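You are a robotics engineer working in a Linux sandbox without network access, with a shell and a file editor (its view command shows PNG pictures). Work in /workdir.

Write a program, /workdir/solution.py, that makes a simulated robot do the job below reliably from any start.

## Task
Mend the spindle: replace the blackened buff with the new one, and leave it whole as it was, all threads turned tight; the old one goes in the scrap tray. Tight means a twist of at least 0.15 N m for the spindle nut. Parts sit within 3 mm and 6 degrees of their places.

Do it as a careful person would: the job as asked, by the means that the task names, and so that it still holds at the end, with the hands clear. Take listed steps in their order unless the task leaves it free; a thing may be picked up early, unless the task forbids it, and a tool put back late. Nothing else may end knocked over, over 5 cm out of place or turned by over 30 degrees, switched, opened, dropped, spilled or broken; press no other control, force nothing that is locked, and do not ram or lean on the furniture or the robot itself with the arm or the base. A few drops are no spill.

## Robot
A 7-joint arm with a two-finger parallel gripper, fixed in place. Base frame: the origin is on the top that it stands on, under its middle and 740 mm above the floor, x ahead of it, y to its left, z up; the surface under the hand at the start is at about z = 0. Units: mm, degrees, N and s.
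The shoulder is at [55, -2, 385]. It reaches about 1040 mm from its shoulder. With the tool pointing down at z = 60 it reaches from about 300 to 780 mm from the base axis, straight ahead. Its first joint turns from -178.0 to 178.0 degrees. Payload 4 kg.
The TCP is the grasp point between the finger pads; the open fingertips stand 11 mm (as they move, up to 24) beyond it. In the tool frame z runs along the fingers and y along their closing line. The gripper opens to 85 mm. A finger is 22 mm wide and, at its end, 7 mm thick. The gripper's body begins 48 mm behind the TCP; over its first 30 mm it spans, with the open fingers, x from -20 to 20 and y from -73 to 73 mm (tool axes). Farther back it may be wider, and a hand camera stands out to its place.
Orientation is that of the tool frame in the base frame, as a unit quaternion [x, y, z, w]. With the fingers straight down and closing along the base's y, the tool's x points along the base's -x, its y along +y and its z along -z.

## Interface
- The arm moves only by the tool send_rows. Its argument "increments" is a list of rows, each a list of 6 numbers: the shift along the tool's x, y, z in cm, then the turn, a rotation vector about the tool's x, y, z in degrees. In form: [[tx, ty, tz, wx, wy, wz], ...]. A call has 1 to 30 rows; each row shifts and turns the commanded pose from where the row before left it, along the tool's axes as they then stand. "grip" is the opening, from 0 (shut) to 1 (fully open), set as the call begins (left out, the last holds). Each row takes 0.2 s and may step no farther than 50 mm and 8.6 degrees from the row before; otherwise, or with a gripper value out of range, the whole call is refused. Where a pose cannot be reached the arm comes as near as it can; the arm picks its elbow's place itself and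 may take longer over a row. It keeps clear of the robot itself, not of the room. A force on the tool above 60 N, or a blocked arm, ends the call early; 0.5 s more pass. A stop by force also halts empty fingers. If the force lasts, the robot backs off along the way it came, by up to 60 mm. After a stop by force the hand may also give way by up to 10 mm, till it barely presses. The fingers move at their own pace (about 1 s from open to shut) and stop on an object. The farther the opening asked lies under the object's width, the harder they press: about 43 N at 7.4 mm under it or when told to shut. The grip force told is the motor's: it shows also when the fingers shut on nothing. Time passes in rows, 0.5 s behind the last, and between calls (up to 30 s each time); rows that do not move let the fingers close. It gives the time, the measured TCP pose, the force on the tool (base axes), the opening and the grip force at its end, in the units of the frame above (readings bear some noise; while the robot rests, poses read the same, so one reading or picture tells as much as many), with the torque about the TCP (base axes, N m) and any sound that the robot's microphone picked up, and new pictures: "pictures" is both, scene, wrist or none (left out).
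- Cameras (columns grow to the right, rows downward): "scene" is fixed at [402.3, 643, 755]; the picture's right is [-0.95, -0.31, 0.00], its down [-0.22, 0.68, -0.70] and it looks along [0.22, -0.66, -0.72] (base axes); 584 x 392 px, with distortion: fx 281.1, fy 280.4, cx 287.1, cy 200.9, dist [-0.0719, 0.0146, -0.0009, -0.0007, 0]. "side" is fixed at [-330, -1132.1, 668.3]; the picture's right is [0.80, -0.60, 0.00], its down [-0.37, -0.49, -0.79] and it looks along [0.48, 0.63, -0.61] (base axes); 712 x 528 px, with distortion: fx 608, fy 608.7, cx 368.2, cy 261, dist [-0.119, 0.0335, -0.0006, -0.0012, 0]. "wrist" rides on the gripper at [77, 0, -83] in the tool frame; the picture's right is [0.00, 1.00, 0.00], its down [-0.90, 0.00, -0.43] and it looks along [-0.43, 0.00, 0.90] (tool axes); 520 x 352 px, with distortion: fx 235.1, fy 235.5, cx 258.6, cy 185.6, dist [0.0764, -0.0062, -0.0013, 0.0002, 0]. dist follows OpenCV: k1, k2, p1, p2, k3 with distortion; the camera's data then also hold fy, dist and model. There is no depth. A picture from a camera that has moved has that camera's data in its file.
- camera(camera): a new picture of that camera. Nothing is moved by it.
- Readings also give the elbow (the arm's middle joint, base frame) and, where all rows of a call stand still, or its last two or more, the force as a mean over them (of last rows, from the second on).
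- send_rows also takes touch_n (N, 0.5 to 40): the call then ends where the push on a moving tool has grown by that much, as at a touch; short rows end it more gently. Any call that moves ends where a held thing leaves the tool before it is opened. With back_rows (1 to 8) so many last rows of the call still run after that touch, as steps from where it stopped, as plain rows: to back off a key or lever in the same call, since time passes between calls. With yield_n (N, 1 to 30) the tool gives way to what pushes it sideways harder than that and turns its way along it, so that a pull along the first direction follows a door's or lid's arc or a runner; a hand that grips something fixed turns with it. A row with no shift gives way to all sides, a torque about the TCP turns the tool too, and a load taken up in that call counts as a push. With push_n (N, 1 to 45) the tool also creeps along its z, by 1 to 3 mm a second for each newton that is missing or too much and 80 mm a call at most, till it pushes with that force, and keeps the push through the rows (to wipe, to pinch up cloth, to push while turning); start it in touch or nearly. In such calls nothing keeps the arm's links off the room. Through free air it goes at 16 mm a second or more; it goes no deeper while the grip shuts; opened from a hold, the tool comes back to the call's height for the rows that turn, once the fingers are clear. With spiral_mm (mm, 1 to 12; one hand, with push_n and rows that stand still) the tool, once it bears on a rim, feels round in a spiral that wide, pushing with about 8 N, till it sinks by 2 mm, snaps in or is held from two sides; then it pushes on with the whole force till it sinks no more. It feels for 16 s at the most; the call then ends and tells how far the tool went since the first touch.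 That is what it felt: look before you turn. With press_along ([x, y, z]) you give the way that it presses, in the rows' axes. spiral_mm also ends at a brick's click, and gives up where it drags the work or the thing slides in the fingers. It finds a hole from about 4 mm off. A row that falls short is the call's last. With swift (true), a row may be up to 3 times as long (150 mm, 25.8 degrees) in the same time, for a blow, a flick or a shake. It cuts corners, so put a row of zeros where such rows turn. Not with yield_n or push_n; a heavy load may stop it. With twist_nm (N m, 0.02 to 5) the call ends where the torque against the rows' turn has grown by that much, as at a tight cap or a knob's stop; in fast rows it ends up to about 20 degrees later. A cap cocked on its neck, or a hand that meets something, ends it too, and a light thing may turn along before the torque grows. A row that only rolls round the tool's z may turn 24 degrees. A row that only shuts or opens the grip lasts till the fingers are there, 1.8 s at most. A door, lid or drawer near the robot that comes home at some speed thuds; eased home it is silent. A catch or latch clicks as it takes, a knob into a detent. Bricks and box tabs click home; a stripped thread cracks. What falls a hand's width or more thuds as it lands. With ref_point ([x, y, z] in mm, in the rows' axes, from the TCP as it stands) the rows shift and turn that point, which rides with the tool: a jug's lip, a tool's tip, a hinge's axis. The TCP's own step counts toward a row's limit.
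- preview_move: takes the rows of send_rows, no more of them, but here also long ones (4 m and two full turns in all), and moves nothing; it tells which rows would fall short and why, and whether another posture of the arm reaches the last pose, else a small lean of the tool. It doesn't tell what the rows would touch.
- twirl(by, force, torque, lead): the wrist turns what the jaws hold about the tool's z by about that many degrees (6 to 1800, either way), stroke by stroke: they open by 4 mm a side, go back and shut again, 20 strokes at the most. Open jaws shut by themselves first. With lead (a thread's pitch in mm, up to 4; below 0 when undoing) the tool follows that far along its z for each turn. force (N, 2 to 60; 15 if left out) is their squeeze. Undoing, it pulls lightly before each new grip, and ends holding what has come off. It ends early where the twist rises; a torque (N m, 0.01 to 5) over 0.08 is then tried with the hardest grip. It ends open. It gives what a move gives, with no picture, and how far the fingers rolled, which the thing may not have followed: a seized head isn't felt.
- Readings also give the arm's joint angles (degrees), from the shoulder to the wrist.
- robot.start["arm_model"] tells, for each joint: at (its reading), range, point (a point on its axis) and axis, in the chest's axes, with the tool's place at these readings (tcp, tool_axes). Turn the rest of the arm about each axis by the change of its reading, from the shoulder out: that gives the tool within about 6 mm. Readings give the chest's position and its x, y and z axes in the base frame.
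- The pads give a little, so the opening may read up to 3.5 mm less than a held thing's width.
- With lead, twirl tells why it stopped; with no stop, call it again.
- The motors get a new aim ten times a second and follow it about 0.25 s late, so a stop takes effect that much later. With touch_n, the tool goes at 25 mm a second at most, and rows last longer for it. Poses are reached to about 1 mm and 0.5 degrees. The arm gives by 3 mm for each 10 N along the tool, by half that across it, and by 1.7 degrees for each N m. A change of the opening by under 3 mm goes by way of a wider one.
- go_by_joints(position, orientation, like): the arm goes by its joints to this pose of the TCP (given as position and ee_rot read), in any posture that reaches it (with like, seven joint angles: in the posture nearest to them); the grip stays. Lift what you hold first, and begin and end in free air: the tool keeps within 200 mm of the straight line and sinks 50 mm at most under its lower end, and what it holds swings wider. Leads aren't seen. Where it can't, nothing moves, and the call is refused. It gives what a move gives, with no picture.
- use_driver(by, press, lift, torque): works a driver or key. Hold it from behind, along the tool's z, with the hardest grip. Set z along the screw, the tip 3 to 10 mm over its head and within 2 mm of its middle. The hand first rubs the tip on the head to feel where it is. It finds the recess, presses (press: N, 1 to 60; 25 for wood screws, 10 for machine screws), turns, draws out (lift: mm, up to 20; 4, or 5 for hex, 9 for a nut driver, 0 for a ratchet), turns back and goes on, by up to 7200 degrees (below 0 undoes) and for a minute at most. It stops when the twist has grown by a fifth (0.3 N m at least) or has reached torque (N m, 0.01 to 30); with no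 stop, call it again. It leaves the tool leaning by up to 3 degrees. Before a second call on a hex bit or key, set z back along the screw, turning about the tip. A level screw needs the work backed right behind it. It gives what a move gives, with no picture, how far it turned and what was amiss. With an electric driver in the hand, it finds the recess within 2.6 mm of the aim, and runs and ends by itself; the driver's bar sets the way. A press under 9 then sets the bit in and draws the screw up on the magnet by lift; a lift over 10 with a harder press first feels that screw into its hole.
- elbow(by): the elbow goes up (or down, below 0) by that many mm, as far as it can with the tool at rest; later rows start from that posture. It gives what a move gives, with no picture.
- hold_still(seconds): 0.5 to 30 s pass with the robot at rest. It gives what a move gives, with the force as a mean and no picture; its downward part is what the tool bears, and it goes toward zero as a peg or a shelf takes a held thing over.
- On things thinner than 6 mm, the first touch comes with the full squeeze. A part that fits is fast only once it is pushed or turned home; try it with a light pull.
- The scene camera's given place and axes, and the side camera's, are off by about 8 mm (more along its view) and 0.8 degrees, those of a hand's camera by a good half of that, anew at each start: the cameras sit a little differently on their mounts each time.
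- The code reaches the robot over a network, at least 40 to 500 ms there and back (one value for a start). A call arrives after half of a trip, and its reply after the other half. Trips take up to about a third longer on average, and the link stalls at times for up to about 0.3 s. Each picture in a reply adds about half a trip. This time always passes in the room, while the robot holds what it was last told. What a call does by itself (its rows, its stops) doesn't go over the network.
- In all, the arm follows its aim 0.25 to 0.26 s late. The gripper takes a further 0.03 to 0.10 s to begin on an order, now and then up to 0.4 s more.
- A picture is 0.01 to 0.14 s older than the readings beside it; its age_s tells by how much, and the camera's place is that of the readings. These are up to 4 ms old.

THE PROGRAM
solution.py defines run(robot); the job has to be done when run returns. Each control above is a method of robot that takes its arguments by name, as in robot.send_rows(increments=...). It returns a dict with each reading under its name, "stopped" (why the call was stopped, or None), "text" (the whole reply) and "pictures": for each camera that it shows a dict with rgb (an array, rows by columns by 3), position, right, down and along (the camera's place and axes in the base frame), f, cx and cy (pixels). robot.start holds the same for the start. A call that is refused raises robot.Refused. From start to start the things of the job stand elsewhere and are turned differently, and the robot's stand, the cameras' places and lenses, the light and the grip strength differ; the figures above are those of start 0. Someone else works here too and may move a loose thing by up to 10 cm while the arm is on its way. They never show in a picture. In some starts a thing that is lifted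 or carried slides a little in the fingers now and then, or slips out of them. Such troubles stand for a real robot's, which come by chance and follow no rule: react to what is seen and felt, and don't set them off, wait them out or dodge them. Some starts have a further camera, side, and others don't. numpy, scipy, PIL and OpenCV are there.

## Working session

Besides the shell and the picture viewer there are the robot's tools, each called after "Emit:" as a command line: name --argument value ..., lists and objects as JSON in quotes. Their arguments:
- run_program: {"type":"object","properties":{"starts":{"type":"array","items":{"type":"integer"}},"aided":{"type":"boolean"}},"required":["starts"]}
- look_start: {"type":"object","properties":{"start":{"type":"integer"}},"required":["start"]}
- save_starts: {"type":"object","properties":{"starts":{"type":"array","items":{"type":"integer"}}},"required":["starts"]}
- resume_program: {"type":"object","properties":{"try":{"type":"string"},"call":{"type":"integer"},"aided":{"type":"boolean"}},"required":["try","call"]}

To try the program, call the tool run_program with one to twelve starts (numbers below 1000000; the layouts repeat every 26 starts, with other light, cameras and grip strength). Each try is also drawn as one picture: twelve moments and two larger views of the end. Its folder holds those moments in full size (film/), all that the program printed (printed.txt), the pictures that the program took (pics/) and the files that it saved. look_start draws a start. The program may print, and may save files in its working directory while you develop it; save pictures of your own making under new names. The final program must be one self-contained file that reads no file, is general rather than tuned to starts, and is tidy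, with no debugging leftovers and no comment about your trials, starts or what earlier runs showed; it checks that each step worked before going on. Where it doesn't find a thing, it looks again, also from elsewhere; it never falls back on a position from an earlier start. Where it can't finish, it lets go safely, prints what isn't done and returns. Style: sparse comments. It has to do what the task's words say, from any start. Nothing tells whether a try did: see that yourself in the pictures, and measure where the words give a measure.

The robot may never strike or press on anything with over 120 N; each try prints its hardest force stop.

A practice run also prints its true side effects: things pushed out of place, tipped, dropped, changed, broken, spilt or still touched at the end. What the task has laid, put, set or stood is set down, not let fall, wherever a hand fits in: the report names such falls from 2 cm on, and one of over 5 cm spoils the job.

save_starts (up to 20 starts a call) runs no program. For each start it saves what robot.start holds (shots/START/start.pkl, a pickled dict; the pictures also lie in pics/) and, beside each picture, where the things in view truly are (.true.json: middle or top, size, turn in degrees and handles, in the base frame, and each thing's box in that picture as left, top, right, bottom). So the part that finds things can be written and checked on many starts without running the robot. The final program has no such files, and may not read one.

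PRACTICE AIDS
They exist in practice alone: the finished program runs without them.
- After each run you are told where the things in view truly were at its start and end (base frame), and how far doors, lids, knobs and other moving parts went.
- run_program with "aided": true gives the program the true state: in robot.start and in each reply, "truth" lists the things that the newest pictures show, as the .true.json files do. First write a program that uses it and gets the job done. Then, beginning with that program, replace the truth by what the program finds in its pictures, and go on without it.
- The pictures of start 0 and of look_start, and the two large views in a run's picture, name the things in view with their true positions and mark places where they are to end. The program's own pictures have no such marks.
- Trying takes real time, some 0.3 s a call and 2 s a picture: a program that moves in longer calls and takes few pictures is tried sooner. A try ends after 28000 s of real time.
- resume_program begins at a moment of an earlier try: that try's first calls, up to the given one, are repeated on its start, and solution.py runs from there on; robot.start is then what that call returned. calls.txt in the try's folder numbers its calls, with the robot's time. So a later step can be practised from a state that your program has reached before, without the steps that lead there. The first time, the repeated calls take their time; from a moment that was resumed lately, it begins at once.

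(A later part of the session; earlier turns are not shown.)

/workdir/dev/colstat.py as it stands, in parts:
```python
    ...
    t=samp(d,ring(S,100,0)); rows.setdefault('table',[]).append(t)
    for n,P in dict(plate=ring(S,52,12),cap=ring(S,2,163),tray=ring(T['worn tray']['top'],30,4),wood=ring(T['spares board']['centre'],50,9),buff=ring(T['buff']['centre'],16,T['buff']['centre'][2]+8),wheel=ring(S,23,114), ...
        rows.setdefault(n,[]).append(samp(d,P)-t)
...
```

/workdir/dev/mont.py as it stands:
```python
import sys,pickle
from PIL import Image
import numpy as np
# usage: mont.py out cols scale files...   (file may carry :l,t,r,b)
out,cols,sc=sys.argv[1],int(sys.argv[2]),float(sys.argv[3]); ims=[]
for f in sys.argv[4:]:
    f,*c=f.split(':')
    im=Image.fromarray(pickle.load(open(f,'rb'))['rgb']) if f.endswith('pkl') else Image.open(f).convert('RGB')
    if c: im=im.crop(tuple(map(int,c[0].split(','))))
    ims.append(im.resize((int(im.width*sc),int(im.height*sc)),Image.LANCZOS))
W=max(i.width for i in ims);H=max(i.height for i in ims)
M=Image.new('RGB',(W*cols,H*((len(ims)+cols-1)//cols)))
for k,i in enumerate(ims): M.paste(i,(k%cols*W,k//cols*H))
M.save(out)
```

View /tmp/a.png

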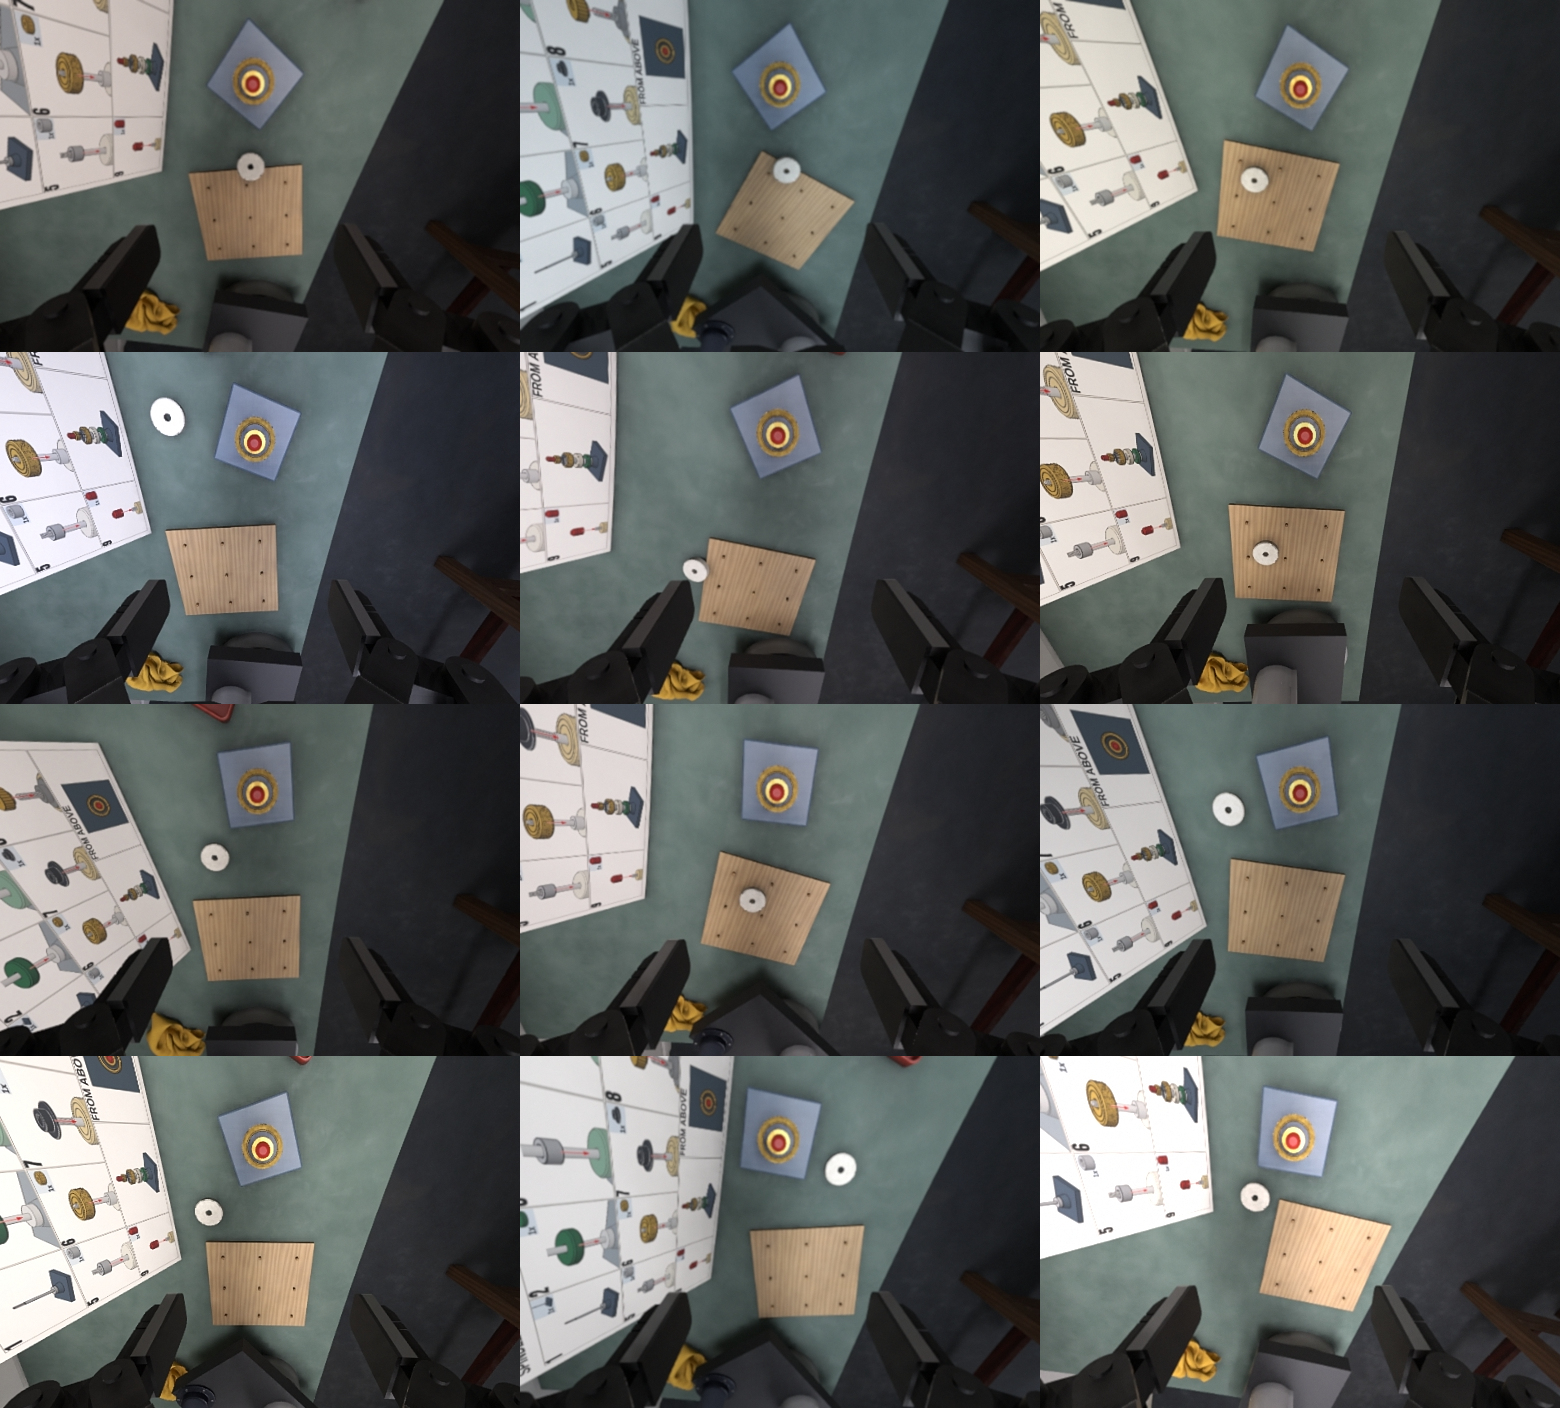

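View /tmp/b.png

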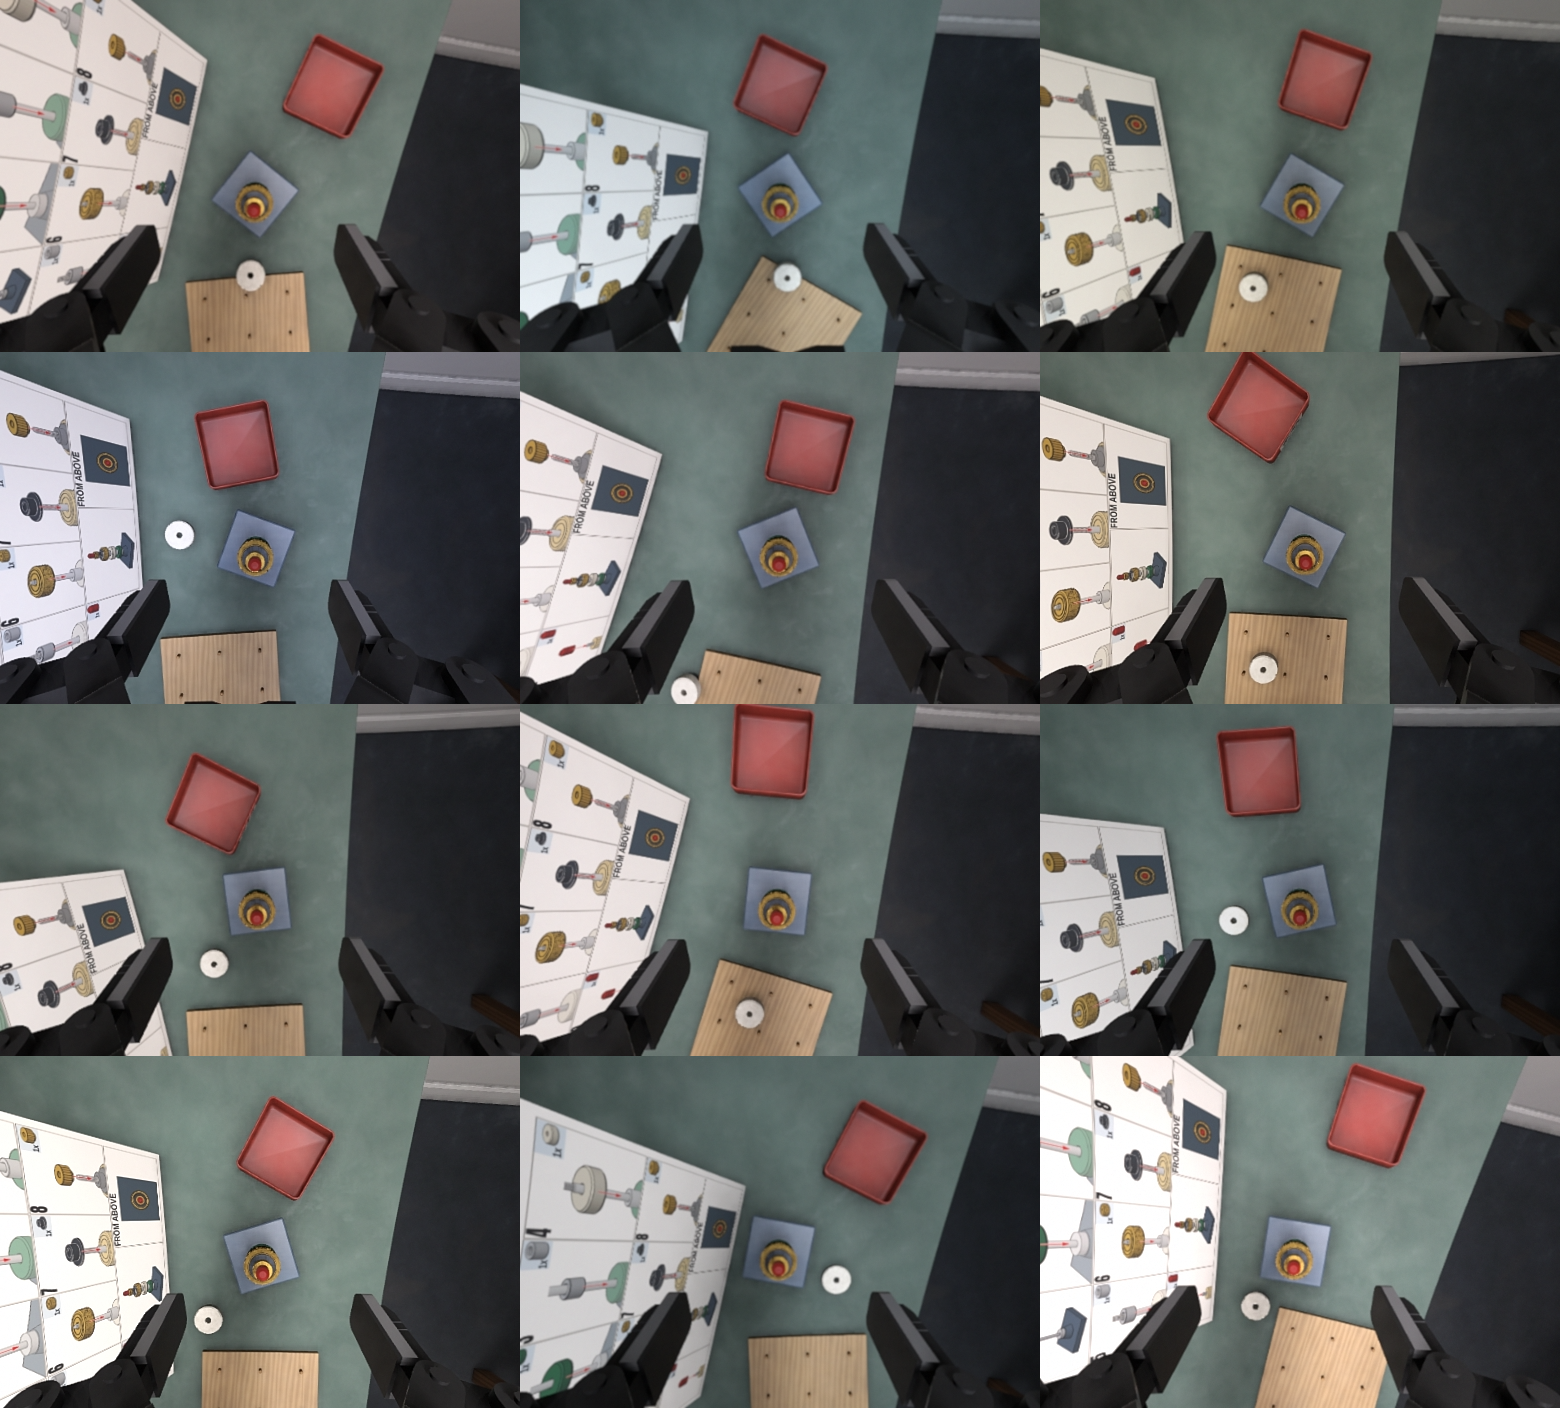

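View /tmp/c.png

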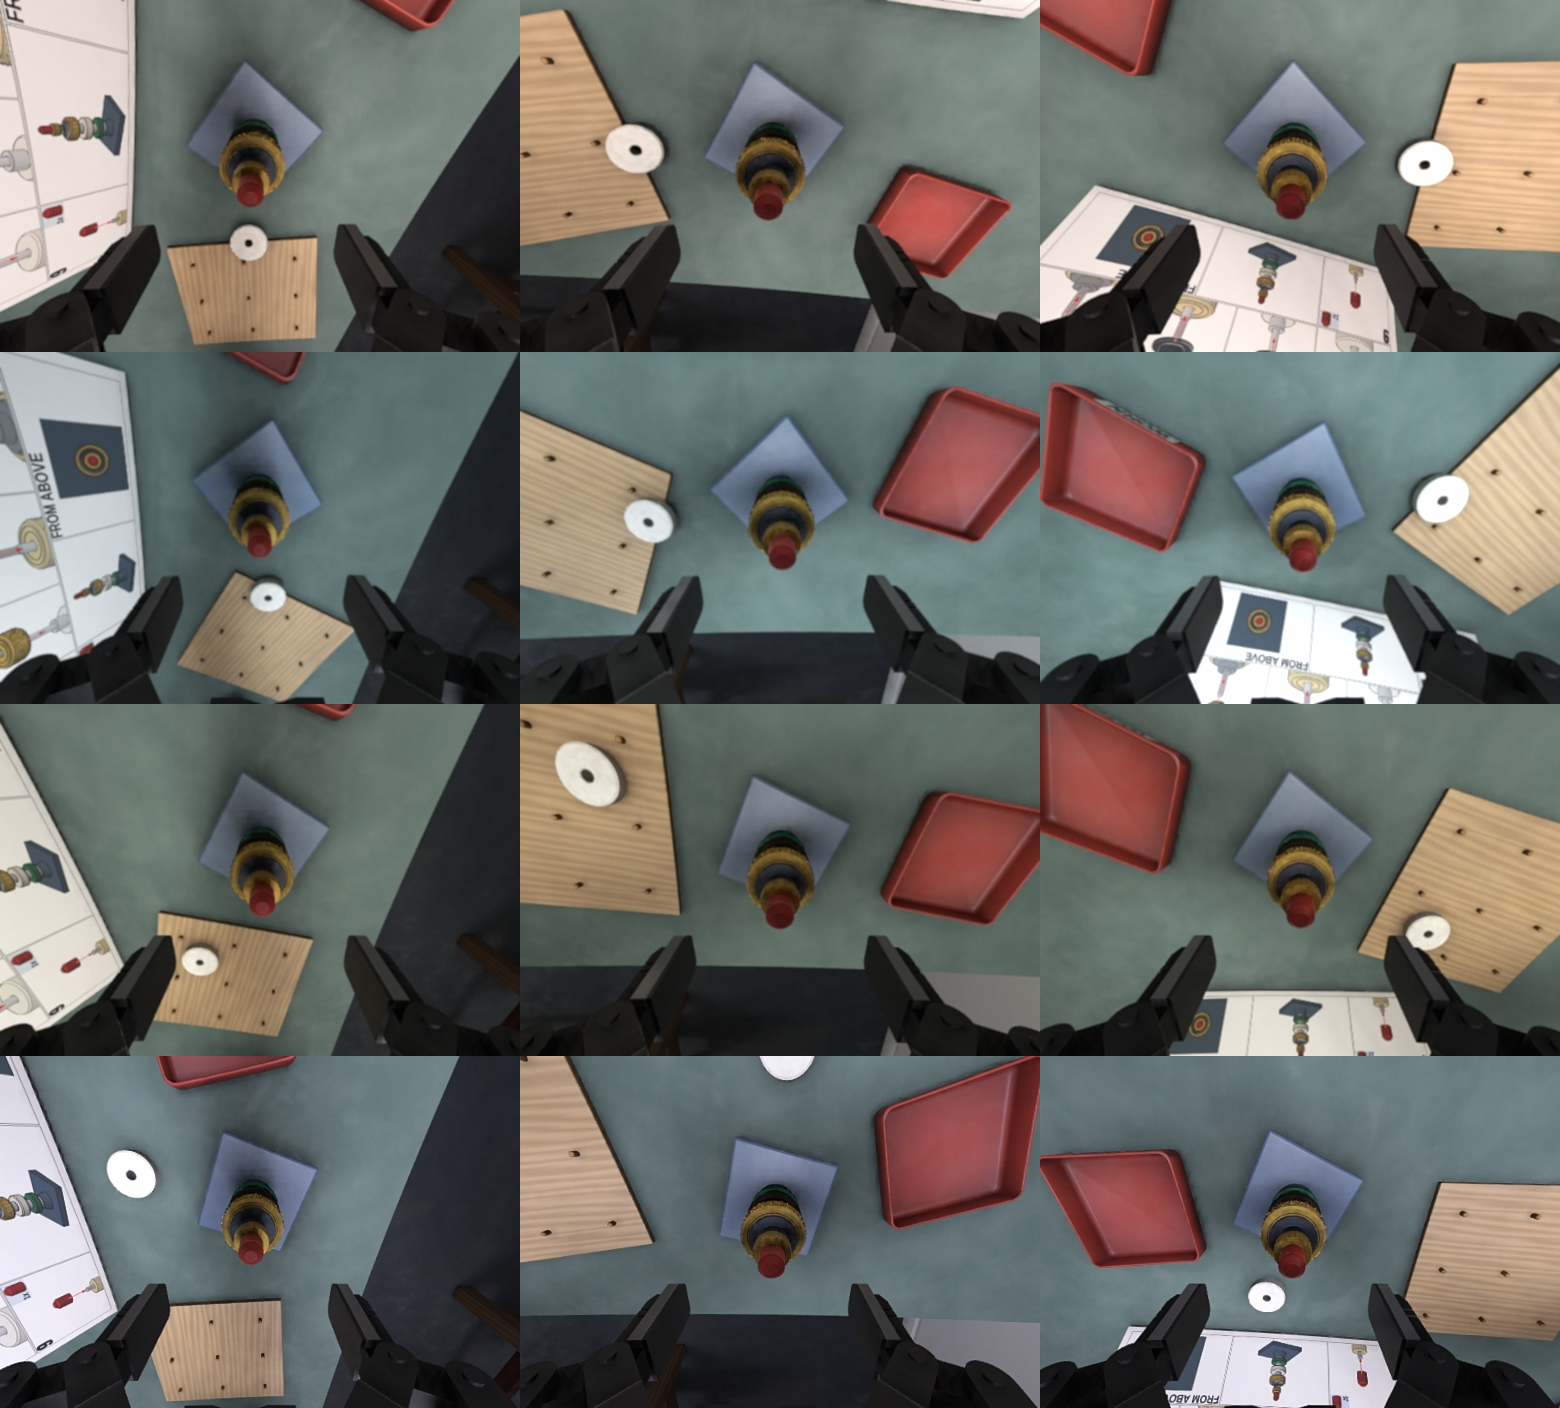

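```bash
cd /workdir; ls runs/007_start0/*.pkl runs/008_start0/*.pkl runs/009_start0/*.pkl | tr '\n' ' '; python3 dev/mont.py /tmp/a.png 3 1 runs/007_start0/{h_,p_,s_}"spindle nut".pkl runs/007_start0/{h_,p_,s_}"clamp flange".pkl runs/007_start0/{h_,p_,s_}"stitched cotton wheel".pkl runs/007_start0/{h_,p_,s_}"wheel spacer".pkl;  python3 dev/mont.py /tmp/b.png 3 1 runs/008_start0/{t0,t1,h_old,p_old,n0,h_new,p_new,p_new2,h_new2,i_buff,j_buff,s_buff}.pkl
```

```text
runs/007_start0/g_co.pkl runs/007_start0/g_fl.pkl runs/007_start0/g_sp.pkl runs/007_start0/g_sp0.pkl runs/007_start0/h_clamp flange.pkl runs/007_start0/h_spindle nut.pkl runs/007_start0/h_stitched cotton wheel.pkl runs/007_start0/h_wheel spacer.pkl runs/007_start0/p_clamp flange.pkl runs/007_start0/p_spindle nut.pkl runs/007_start0/p_stitched cotton wheel.pkl runs/007_start0/p_wheel spacer.pkl runs/007_start0/palm.pkl runs/007_start0/palms.pkl runs/007_start0/s_clamp flange.pkl runs/007_start0/s_spindle nut.pkl runs/007_start0/s_stitched cotton wheel.pkl runs/007_start0/s_wheel spacer.pkl runs/008_start0/h_new.pkl runs/008_start0/h_new2.pkl runs/008_start0/h_old.pkl runs/008_start0/i_buff.pkl runs/008_start0/i_clamp flange.pkl runs/008_start0/i_spindle nut.pkl runs/008_start0/i_stitched cotton wheel.pkl runs/008_start0/i_wheel spacer.pkl runs/008_start0/j_buff.pkl runs/008_start0/j_clamp flange.pkl runs/008_start0/j_spindle nut.pkl runs/008_start0/j_stitched cotton wheel.pkl runs/008_start0/j_wheel spacer.pkl runs/008_start0/k_buff.pkl runs/008_start0/k_spindle nut.pkl runs/008_start0/k_stitched cotton wheel.pkl runs/008_start0/n0.pkl runs/008_start0/p_new.pkl runs/008_start0/p_new2.pkl runs/008_start0/p_old.pkl runs/008_start0/s2_clamp flange.pkl runs/008_start0/s2_stitched cotton wheel.pkl runs/008_start0/s2_wheel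 spacer.pkl runs/008_start0/s_buff.pkl runs/008_start0/t0.pkl runs/008_start0/t1.pkl runs/008_start0/t1s.pkl runs/008_start0/t2s.pkl runs/009_start0/end.pkl runs/009_start0/i_cap.pkl runs/009_start0/j_cap.pkl runs/009_start0/k_cap.pkl runs/009_start0/n0.pkl runs/009_start0/x.pkl 
```

View /tmp/a.png

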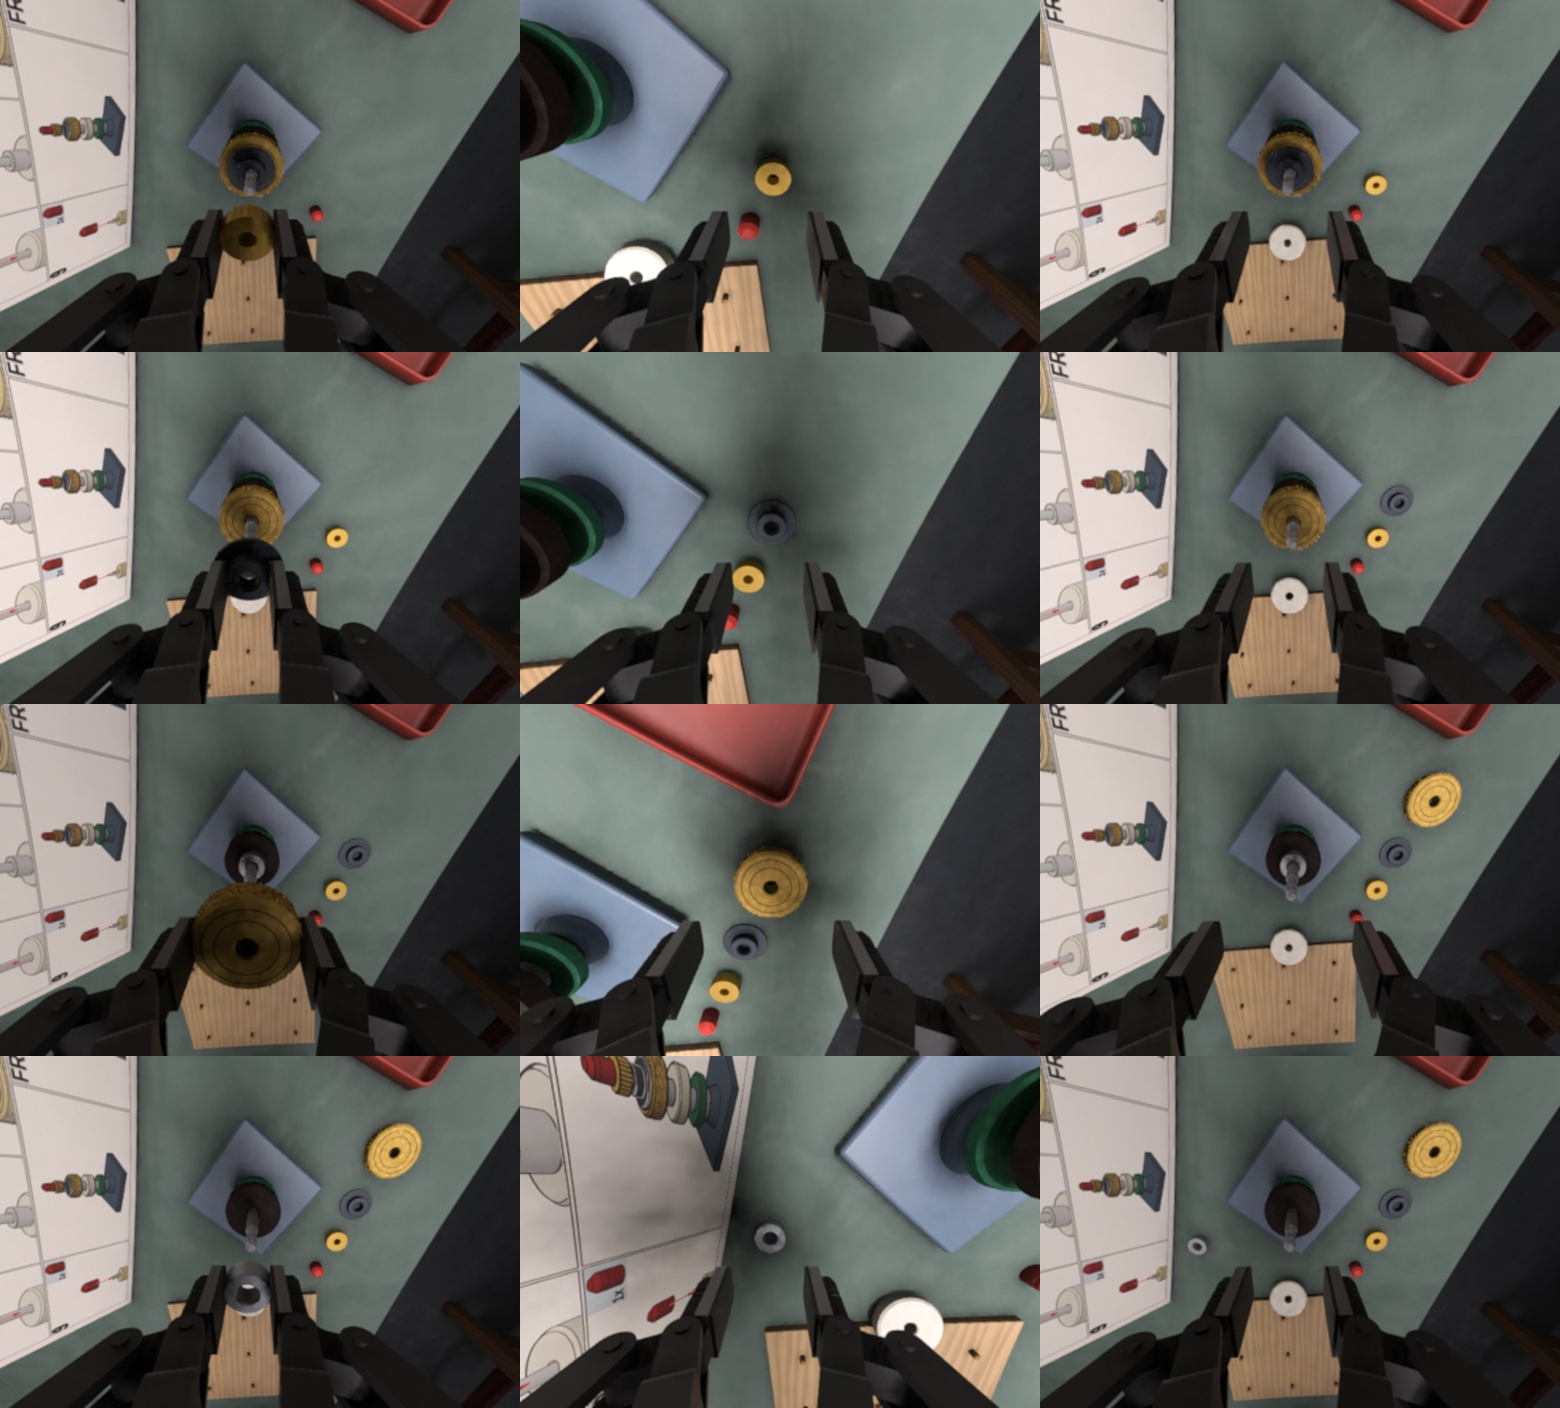

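View /tmp/b.png

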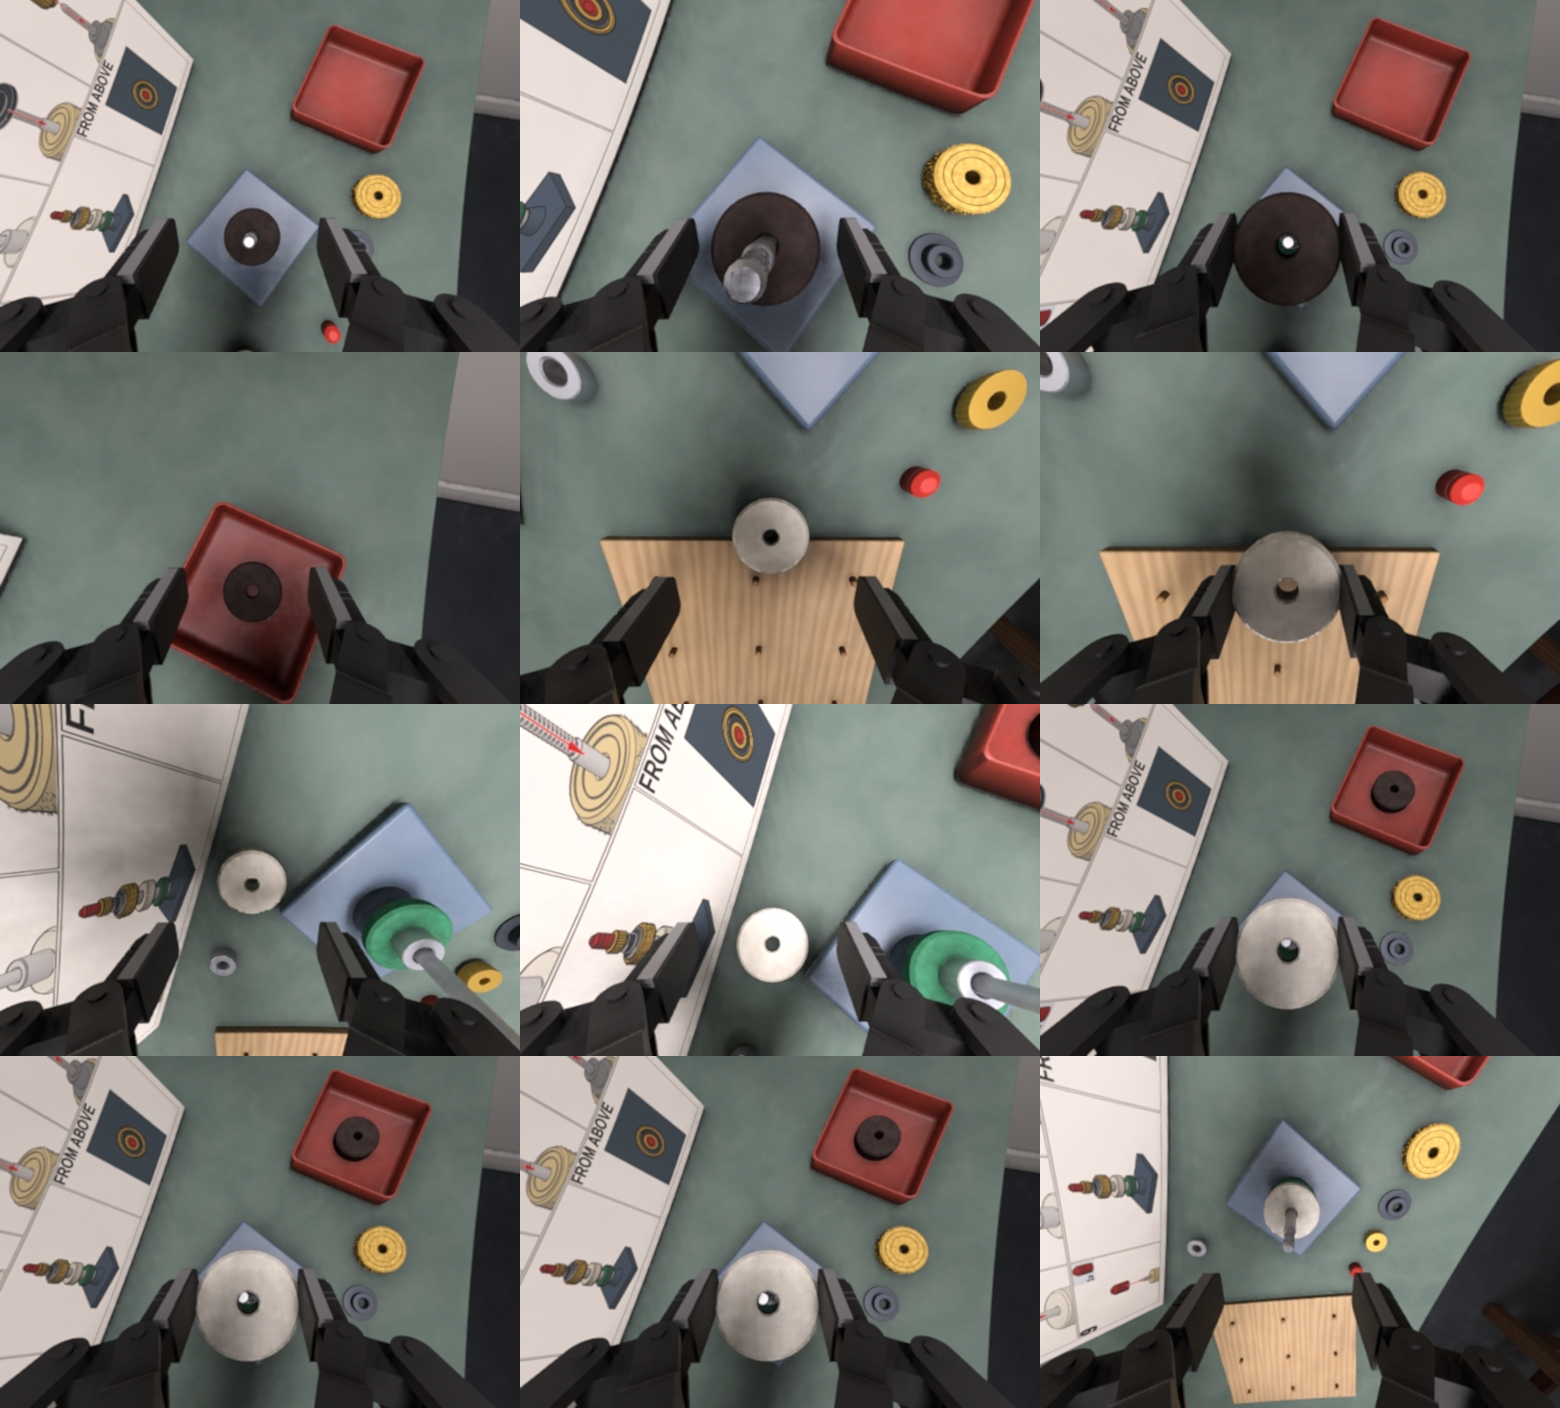

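```bash
cd /workdir; cut -c1-170 runs/010_start1/printed.txt | head -30; cut -c1-190 runs/008_start0/printed.txt | sed -n 28,75p; python3 -c "
import pickle,numpy as np
s=pickle.load(open('shots/0/start.pkl','rb')); print(s.keys()); print(s['arm_model']); print({k:v for k,v in s['pictures']['wrist'].items() if k!='rgb'})"
```

```text
move 4.1 p [357.1 445.3 368.8] e [ 0.6  0.1 -1.2] [0.2 0.2 0.2] F [ 0.1 -0.7 -0.1] M [-0.02, 0.01, -0.04] g 85.1 0.0  
[72.5, 34.2, 30.7, 69.4, -17.1, 80.7, 8.0] [138.0, 226.3, 730.0]
move 6.0 p [408.5 509.  350.3] e [2.  1.4 0.3] [0.  0.3 0.3] F [-0.2  0.5 -0.9] M [0.0, 0.01, -0.02] g 85.1 0.1  
[74.6, 32.6, 31.2, 79.5, -21.2, 53.0, 11.1] [127.3, 222.7, 738.0]
move 7.8 p [395.2 491.2 216. ] e [ 1.2 -0.8  1. ] [ 0.  -0.1  0.1] F [ 0.1  0.5 -0.1] M [0.0, -0.01, 0.01] g 85.1 0.0  
[69.2, 49.8, 27.9, 69.3, -22.9, 66.2, 10.8] [179.5, 301.0, 656.0]
roll 9.8 p [394.3 491.6 215.6] e [ 0.3 -0.4  0.6] [-0.1 -0.2  0.2] F [ 0.2 -0.6 -0.2] M [0.0, -0.01, 0.03] g 85.1 0.1  
     q [38.5, 54.0, -38.2, 67.4, 32.6, 68.9, 59.2]
move 11.1 p [394.1 491.3 199.6] e [ 0.1 -0.7 -0.4] [-0.2 -0.2 -0.1] F [-0.3  0.3  0.2] M [0.02, -0.02, -0.01] g 85.1 0.1  
[38.6, 55.0, -37.5, 68.4, 33.0, 67.0, 58.5] [329.3, 207.3, 628.9]
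roll 14.2 p [394.  492.3 198.7] e [ 0.   0.3 -1.3] [ 0.2 -0.3 -0.3] F [-0.1  0.2 -0.2] M [-0.03, 0.02, 0.05] g 85.1 0.2  
     q [85.3, 65.3, 72.2, 71.4, -60.8, 82.2, -52.8]
move 15.5 p [394.4 492.1 198.9] e [ 0.4  0.1 -1.1] [ 0.1 -0.1 -0.1] F [-0.1 -0.  -0.2] M [0.02, 0.01, -0.03] g 85.1 0.1  
[85.2, 65.3, 72.0, 71.3, -60.7, 82.2, -52.6] [101.4, 382.6, 556.4]
move 259.5 p [ 240.1 -556.6   29.5] e [ 1.5 -1.5  4. ] [0.2 0.1 0.3] F [ 1.2 -2.1  0.8] M [-0.03, -0.06, 0.05] g 70.4 0.1 stopped in row 13: the force on the tool changed by as much as was a
grip 262.2 p [ 239.5 -555.6   29.6] e [-0.6  1.   0.1] [-0.  -0.1  0. ] F [-0.1 -0.1  0. ] M [-0.01, 0.02, 0.04] g 52.5 42.0  
move 264.7 p [ 241.2 -554.3  202.4] e [ 1.1  2.3 -2.1] [0.2 0.  0.1] F [ 0.1 -0.8 -0.1] M [0.0, 0.04, -0.04] g 52.5 41.6  
move 266.1 p [ 127.  -561.3  198.8] e [-2.6  2.8 -1.2] [ 0.2 -0.1  0.1] F [ 0.5 -0.7  0.1] M [-0.01, -0.01, 0.01] g 52.5 41.9  
   TRUE buff ([127.0, -564.0, 178.0], 135.0, 0)
move 268.2 p [ 126.  -562.9  186.5] e [-1.1  1.7  0.5] [ 0.2 -0.  -0.1] F [ 0.4 -0.1  0. ] M [0.03, 0.0, 0.04] g 52.5 41.8  
   TRUE buff ([126.0, -565.0, 165.0], 135.0, 0)
move 269.9 p [ 126.4 -563.5  183.7] e [-0.7  1.1 95.7] [ 0.2 -0.1  0.1] F [-0.3  0.2 -0.1] M [0.02, -0.02, 0.01] g 52.5 42.0 stopped in row 3: the force on the tool changed by as much as was
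move 271.3 p [ 126.2 -563.6  183.8] e [-0.2 -0.1  0.1] [ 0.2 -0.  -0.1] F [0.8 0.3 0. ] M [-0.01, -0.02, -0.02] g 52.5 42.3  
   TRUE buff ([127.0, -566.0, 163.0], 135.0, 0)
spiral 280.7 p [ 128.9 -564.5  152.7] e [  2.5  -1.  -31. ] [ 0.4 -0.3 -0.1] F [2.7 0.7 5.8] M [0.02, 0.02, 0.0] g 52.5 42.2 stopped in row 3: it sank and bears again, or is held from two si
1.8, 45.8, 35.3, 117.9, 60.2, -30.8, -62.6]
elbow: [194.9, -269.7, 674.8]
joints allow a turn about the tool's z of: [320.0, -300.0]
the tool went since the first touch: [2.4, -0.3, -30.3]
chest position: [-0.1, 0.1, 384.8]
chest axes: [[1.0, 0.0, 0.0], [0.0, 1.0, 0.0], [0.0, 0.0, 1.0]]
stopped in row 3: it sank and bears again, or is held from two sides; the commanded pose is now the measured one
   TRUE buff ([129.0, -566.0, 132.0], 135.0, 0)
move 282.0 p [ 129.1 -564.5  152.4] e [ 0.2  0.  64.4] [0. 0. 0.] F [-0.2  0.9 -0.6] M [-0.01, -0.01, -0.01] g 52.5 41.4 stopped in row 2: the force on the tool changed by as much as was ask
move 283.3 p [ 129.1 -564.5  152.5] e [0.  0.  0.1] [0. 0. 0.] F [ 0.2  0.1 -0.5] M [0.02, -0.01, 0.01] g 52.5 41.9  
   TRUE buff ([130.0, -566.0, 132.0], 135.0, 0)
grip 284.9 p [ 129.  -565.   153.1] e [-0.1 -0.5  0.7] [-0.1 -0.1  0. ] F [ 0.6  0.1 -0.3] M [-0.01, 0.0, -0.01] g 65.8 0.0  
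move 286.0 p [ 129.6 -563.7  199.6] e [ 0.   0.4 -0.4] [0. 0. 0.] F [ 0.6 -0.1  0. ] M [-0.01, 0.01, 0.0] g 65.8 0.0  
move 288.5 p [ 128.6 -566.   214.6] e [-1.4  0.  -0.4] [-0.4  0.  -0.2] F [0.1 0.1 0.5] M [0.0, 0.03, 0.0] g 65.8 0.0  
   TRUE buff ([130.0, -566.0, 74.0], 135.0, 0)
move 291.2 p [ 237.8 -468.9  214.4] e [-2.2  0.1 -0.6] [-0.1  0.1 -0.3] F [ 0.2  0.  -0.2] M [0.0, -0.02, 0.01] g 44.1 0.1  
move 293.7 p [ 240.3 -470.8   39.1] e [ 0.3 -1.8  3.6] [-0.1 -0.1 -0.3] F [ 0.1  0.8 -0.4] M [-0.02, -0.01, 0.01] g 44.1 0.0  
move 294.9 p [ 240.3 -470.8   27.3] e [ 0.3 -1.8  1.8] [-0.1 -0.1 -0.3] F [-0.1  0.5 -0.7] M [0.0, 0.0, 0.03] g 44.1 0.1  
grip 297.0 p [ 240.3 -470.7   27.1] e [ 0.3 -1.7  1.6] [-0.1  0.1 -0.3] F [0.  0.  0.1] M [-0.03, -0.02, -0.01] g 24.0 42.4  
move 299.5 p [ 238.  -469.9  215. ] e [-2.  -0.9  0. ] [-0.1 -0.1 -0.3] F [ 0.6  0.1 -0.2] M [0.0, -0.04, 0.02] g 24.0 42.5  
move 301.2 p [ 128.4 -567.2  215. ] e [-1.6 -1.2  0. ] [-0.1  0.1 -0.1] F [-0.4  0.8  0.1] M [-0.01, 0.0, -0.06] g 24.0 41.5  
move 302.3 p [ 128.9 -569.9  185.6] e [-1.7 -1.5 -0.4] [-0.1 -0.1 -0.3] F [-0.5  0.6 -0.4] M [-0.02, 0.01, 0.03] g 24.0 41.6  
   TRUE wheel spacer ([129.0, -568.0, 166.0], -116.0, 0)
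move 307.8 p [ 130.3 -568.3  109. ] e [-0.3  0.1  3. ] [-0.1 -0.1 -0.3] F [0.3 0.8 0.9] M [0.0, 0.01, 0.04] g 24.0 42.1 stopped in row 20: the force on the tool changed by as much as was ask
move 309.1 p [ 130.3 -568.3  109. ] e [0. 0. 0.] [-0.1  0.1 -0.3] F [0.2 0.2 0.1] M [0.0, -0.01, 0.0] g 24.0 41.8  
   TRUE wheel spacer ([130.0, -566.0, 89.0], -116.0, 0)
grip 310.6 p [ 130.6 -569.5  108.8] e [ 0.3 -1.2 -0.2] [-0.1  0.1 -0.3] F [-0.3  0.3 -0.1] M [0.03, 0.0, 0.0] g 37.0 0.1  
move 312.1 p [ 130.6 -564.5  214.8] e [ 0.6  1.5 -0.2] [-0.1  0.1 -0.1] F [-0.6 -0.4  1.1] M [0.02, -0.04, 0.0] g 37.0 0.2  
   TRUE wheel spacer ([130.0, -566.0, 89.0], -116.0, 0)
move 314.2 p [  -8.5 -645.6  214.6] e [ 0.5  0.4 -0.4] [ 0.  -0.2 -0.2] F [ 0.2 -1.1  0.9] M [0.05, 0.02, -0.02] g 72.8 0.0  
move 316.0 p [  -8.1 -646.1   33.7] e [ 0.9 -0.1 -0.3] [-0.2 -0.  -0.2] F [ 0.4 -0.8  1. ] M [0.02, -0.02, 0.01] g 72.8 0.6  
move 317.3 p [  -8.8 -647.1   23.4] e [ 0.2 -1.1 -0.6] [ 0.   0.  -0.3] F [0.9 0.5 0. ] M [0.03, 0.0, -0.01] g 72.8 0.0  
grip 318.8 p [  -8.7 -647.2   23.9] e [ 0.3 -1.2 -0.1] [-0.1  0.1 -0.2] F [-0.3  0.1  0.3] M [-0.01, 0.01, -0.04] g 53.6 41.3  
move 320.6 p [  -9.4 -645.6  214.6] e [-0.4  0.4 -0.4] [ 0.   0.  -0.2] F [-0.4  0.9 -1.1] M [-0.01, 0.01, 0.05] g 53.6 41.2  
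move 322.4 p [ 130.6 -565.5  214.9] e [ 0.6  0.5 -0.1] [-0.   0.2 -0.2] F [ 1.   1.2 -0.6] M [-0.03, 0.0, 0.03] g 53.6 41.0  
move 323.5 p [ 126.3 -566.1  184.1] e [-0.3  0.7  0.1] [-0.1 -0.1 -0.2] F [0. 0. 0.] M [-0.01, 0.0, 0.03] g 53.6 40.8  
   TRUE stitched cotton wheel ([126.0, -565.0, 170.0], -115.0, 0)
dict_keys(['stopped', 'text', 'clock', 'position', 'ee_rot', 'force', 'ft_torque', 'finger_gap', 'finger_force', 'joint angles', 'elbow', 'chest position', 'chest axes', 'pictures', 'arm_model'])
{'at': [-73.69, 21.77, 3.47, 93.21, -1.42, 65.06, -102.46], 'range': [[-175.0, 175.0], [-126.0, 126.0], [-175.0, 175.0], [2.0, 145.0], [-175.0, 175.0], [-117.0, 117.0], [-175.0, 175.0]], 'point': [[60.0, 0.0, -128.3], [54.8, -1.5, 0.0], [70.6, -78.2, 195.4], [98.8, -151.6, 390.6], [145.8, -334.7, 302.6], [166.8, -428.5, 257.9], [166.9, -428.4, 90.5]], 'axis': [[0.0, 0.0, 1.0], [0.9598, 0.2808, 0.0], [-0.1041, 0.356, -0.9287], [0.9738, 0.2264, -0.0224], [-0.1961, 0.8853, 0.4217], [0.9763, 0.2162, 0.0001], [0.0, 0.0, 1.0]], 'slides': [False, False, False, False, False, False, False], 'tcp': [167.0, -428.4, -51.6], 'tool_axes': [[-1.0, -0.0005, 0.0], [-0.0005, 1.0, 0.0], [0.0, 0.0, -1.0]]}
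{'position': array([  90.4, -428.8,  416.9]), 'right': array([-3.e-04,  1.e+00,  1.e-04]), 'down': array([9.030e-01, 2.000e-04, 4.297e-01]), 'along': array([ 4.297e-01,  3.000e-04, -9.030e-01]), 'f': 235.1, 'cx': 258.6, 'cy': 185.6, 'fy': 235.5, 'dist': array([ 0.0764, -0.0062, -0.0013,  0.0002,  0.    ]), 'model': 'radial', 'age_s': 0.028}
```

```bash
cd /workdir; sed -i "s/wood=ring(T\['spares board'\]\['centre'\],50,9)/wood=ring([v for k,v in T.items() if 'board' in k][0]['centre'],50,9)/" dev/colstat.py; python3 dev/colstat.py; python3 - <<E
import json,glob,collections
c=collections.Counter()
for f in glob.glob('shots/*/pics/000_side.true.json'):
    for t in json.load(open(f))['things']: c[t['name']]+=1
print(c)
E
```

```text
Counter({'spindle stand': 26, 'green abrasive wheel': 26, 'buff': 26, 'stitched cotton wheel': 26, 'clamp flange': 26, 'spindle nut': 26, 'tip cap': 26, 'blackened buff': 26, 'worn tray': 26, 'spares board': 19, 'spindle leaflet': 17, 'scrap tray': 1, 'polishing cloth': 1})Traceback (most recent call last):
  File "/workdir/dev/colstat.py", line 18, in <module>
    for n,P in dict(plate=ring(S,52,12),cap=ring(S,2,163),tray=ring(T['worn tray']['top'],30,4),wood=ring([v for k,v in T.items() if 'board' in k][0]['centre'],50,9),buff=ring(T['buff']['centre'],16,T['buff']['centre'][2]+8),wheel=ring(S,23,114),floor=np.array([[S[0]+400*np.sin(np.arctan2(S[1],S[0])),S[1]-400*np.cos(np.arctan2(S[1],S[0])),0]])).items():
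                                                                                                          ~~~~~~~~~~~~~~~~~~~~~~~~~~~~~~~~~~~~~~~~^^^
IndexError: list index out of range
```

```bash
cd /workdir; grep -l "scrap tray" shots/*/pics/*.json runs/*/pics/*.json 2>/dev/null | head -30; python3 - <<E
import json,glob,pickle
for f in glob.glob('shots/*/pics/000_*.true.json'):
    T=json.load(open(f))['things']
    if any(t['name']=='scrap tray' for t in T): print(f,[ {k:v for k,v in t.items()} for t in T if 'tray' in t['name']])
E
sed -i "s/wood=ring(\[v for k,v in T.items() if 'board' in k\]\[0\]\['centre'\],50,9)/wood=ring(T.get('spares board',{'centre':np.array(S)*.5})['centre'],50,9)/" dev/colstat.py; python3 dev/colstat.py
```

```text
shots/5/pics/000_scene.true.json
shots/5/pics/000_side.true.json
shots/5/pics/000_wrist.true.json
shots/5/pics/000_wrist.true.json [{'name': 'worn tray', 'top': [61.0, -788.0, 4.0], 'size': [124.0, 124.0], 'yaw': -101.0}, {'name': 'scrap tray', 'centre': [61.0, -788.0, 15.0], 'size': [130.0, 130.0, 30.0], 'yaw': -101.0, 'tilt': 0, 'foot_top_z': [0.0, 30.0], 'box': [-19, -5, 118, 127]}]
shots/5/pics/000_side.true.json [{'name': 'worn tray', 'top': [61.0, -788.0, 4.0], 'size': [124.0, 124.0], 'yaw': -101.0}, {'name': 'scrap tray', 'centre': [61.0, -788.0, 15.0], 'size': [130.0, 130.0, 30.0], 'yaw': -101.0, 'tilt': 0, 'foot_top_z': [0.0, 30.0], 'box': [355, 357, 471, 464]}]
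shots/5/pics/000_scene.true.json [{'name': 'worn tray', 'top': [61.0, -788.0, 4.0], 'size': [124.0, 124.0], 'yaw': -101.0}, {'name': 'scrap tray', 'centre': [61.0, -788.0, 15.0], 'size': [130.0, 130.0, 30.0], 'yaw': -101.0, 'tilt': 0, 'foot_top_z': [0.0, 30.0], 'box': [220, 187, 246, 205]}]
table min [-0.2  -0.08  4.56] med [-0.12 -0.04  4.66] max [-0.1   0.03  4.86]
plate min [0.06 0.15 0.08] med [0.07 0.15 0.14] max [0.07 0.16 0.2 ]
cap min [ 0.82 -0.41 -0.91] med [ 0.99 -0.02 -0.52] max [ 1.11  0.03 -0.38]
tray min [ 0.63 -0.   -0.17] med [ 0.7   0.02 -0.12] max [ 0.76  0.03 -0.04]
wood min [ 0.29 -0.21  0.13] med [ 0.31 -0.19  0.27] max [ 0.32 -0.18  0.45]
buff min [ 0.15 -0.01  0.47] med [0.15 0.01 0.77] max [0.17 0.04 0.89]
wheel min [ 0.2  -0.49 -0.19] med [ 0.3  -0.35  0.02] max [ 0.34 -0.02  0.14]
floor min [ 0.07  0.12 -1.16] med [ 0.1   0.13 -1.1 ] max [ 0.12  0.15 -1.02]
spindle nut [-0.09 -0.07  4.43] [ 0.32 -0.61  0.11]
clamp flange [-0.09 -0.06  4.39] [ 0.07  0.15 -0.25]
stitched cotton wheel [-0.09 -0.06  4.43] [ 0.35 -0.58  0.28]
wheel spacer [-0.11 -0.06  4.46] [ 0.08  0.06 -0.29]
old [ 0.27  0.05 -1.2 ]
```

```bash
cd /workdir; python3 dev/mont.py /tmp/a.png 4 5 runs/010_start8/v3.pkl:215,150,290,225 runs/010_start0/v4.pkl:215,150,290,225 runs/008_start0/h_new.pkl:390,100,465,175 runs/008_start0/h_new.pkl:0,0,75,75 "runs/007_start0/p_clamp flange.pkl:215,135,290,210" "runs/007_start0/p_wheel spacer.pkl:215,145,290,220" "runs/007_start0/p_spindle nut.pkl:215,140,290,215" runs/008_start0/t1.pkl:190,225,265,305 runs/008_start0/t1.pkl:378,222,453,297 runs/010_start8/v3.pkl:270,70,345,145 runs/009_start0/i_cap.pkl:210,190,285,265 "runs/007_start0/h_wheel spacer.pkl:210,195,285,270"
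```

```text
(no output)
```

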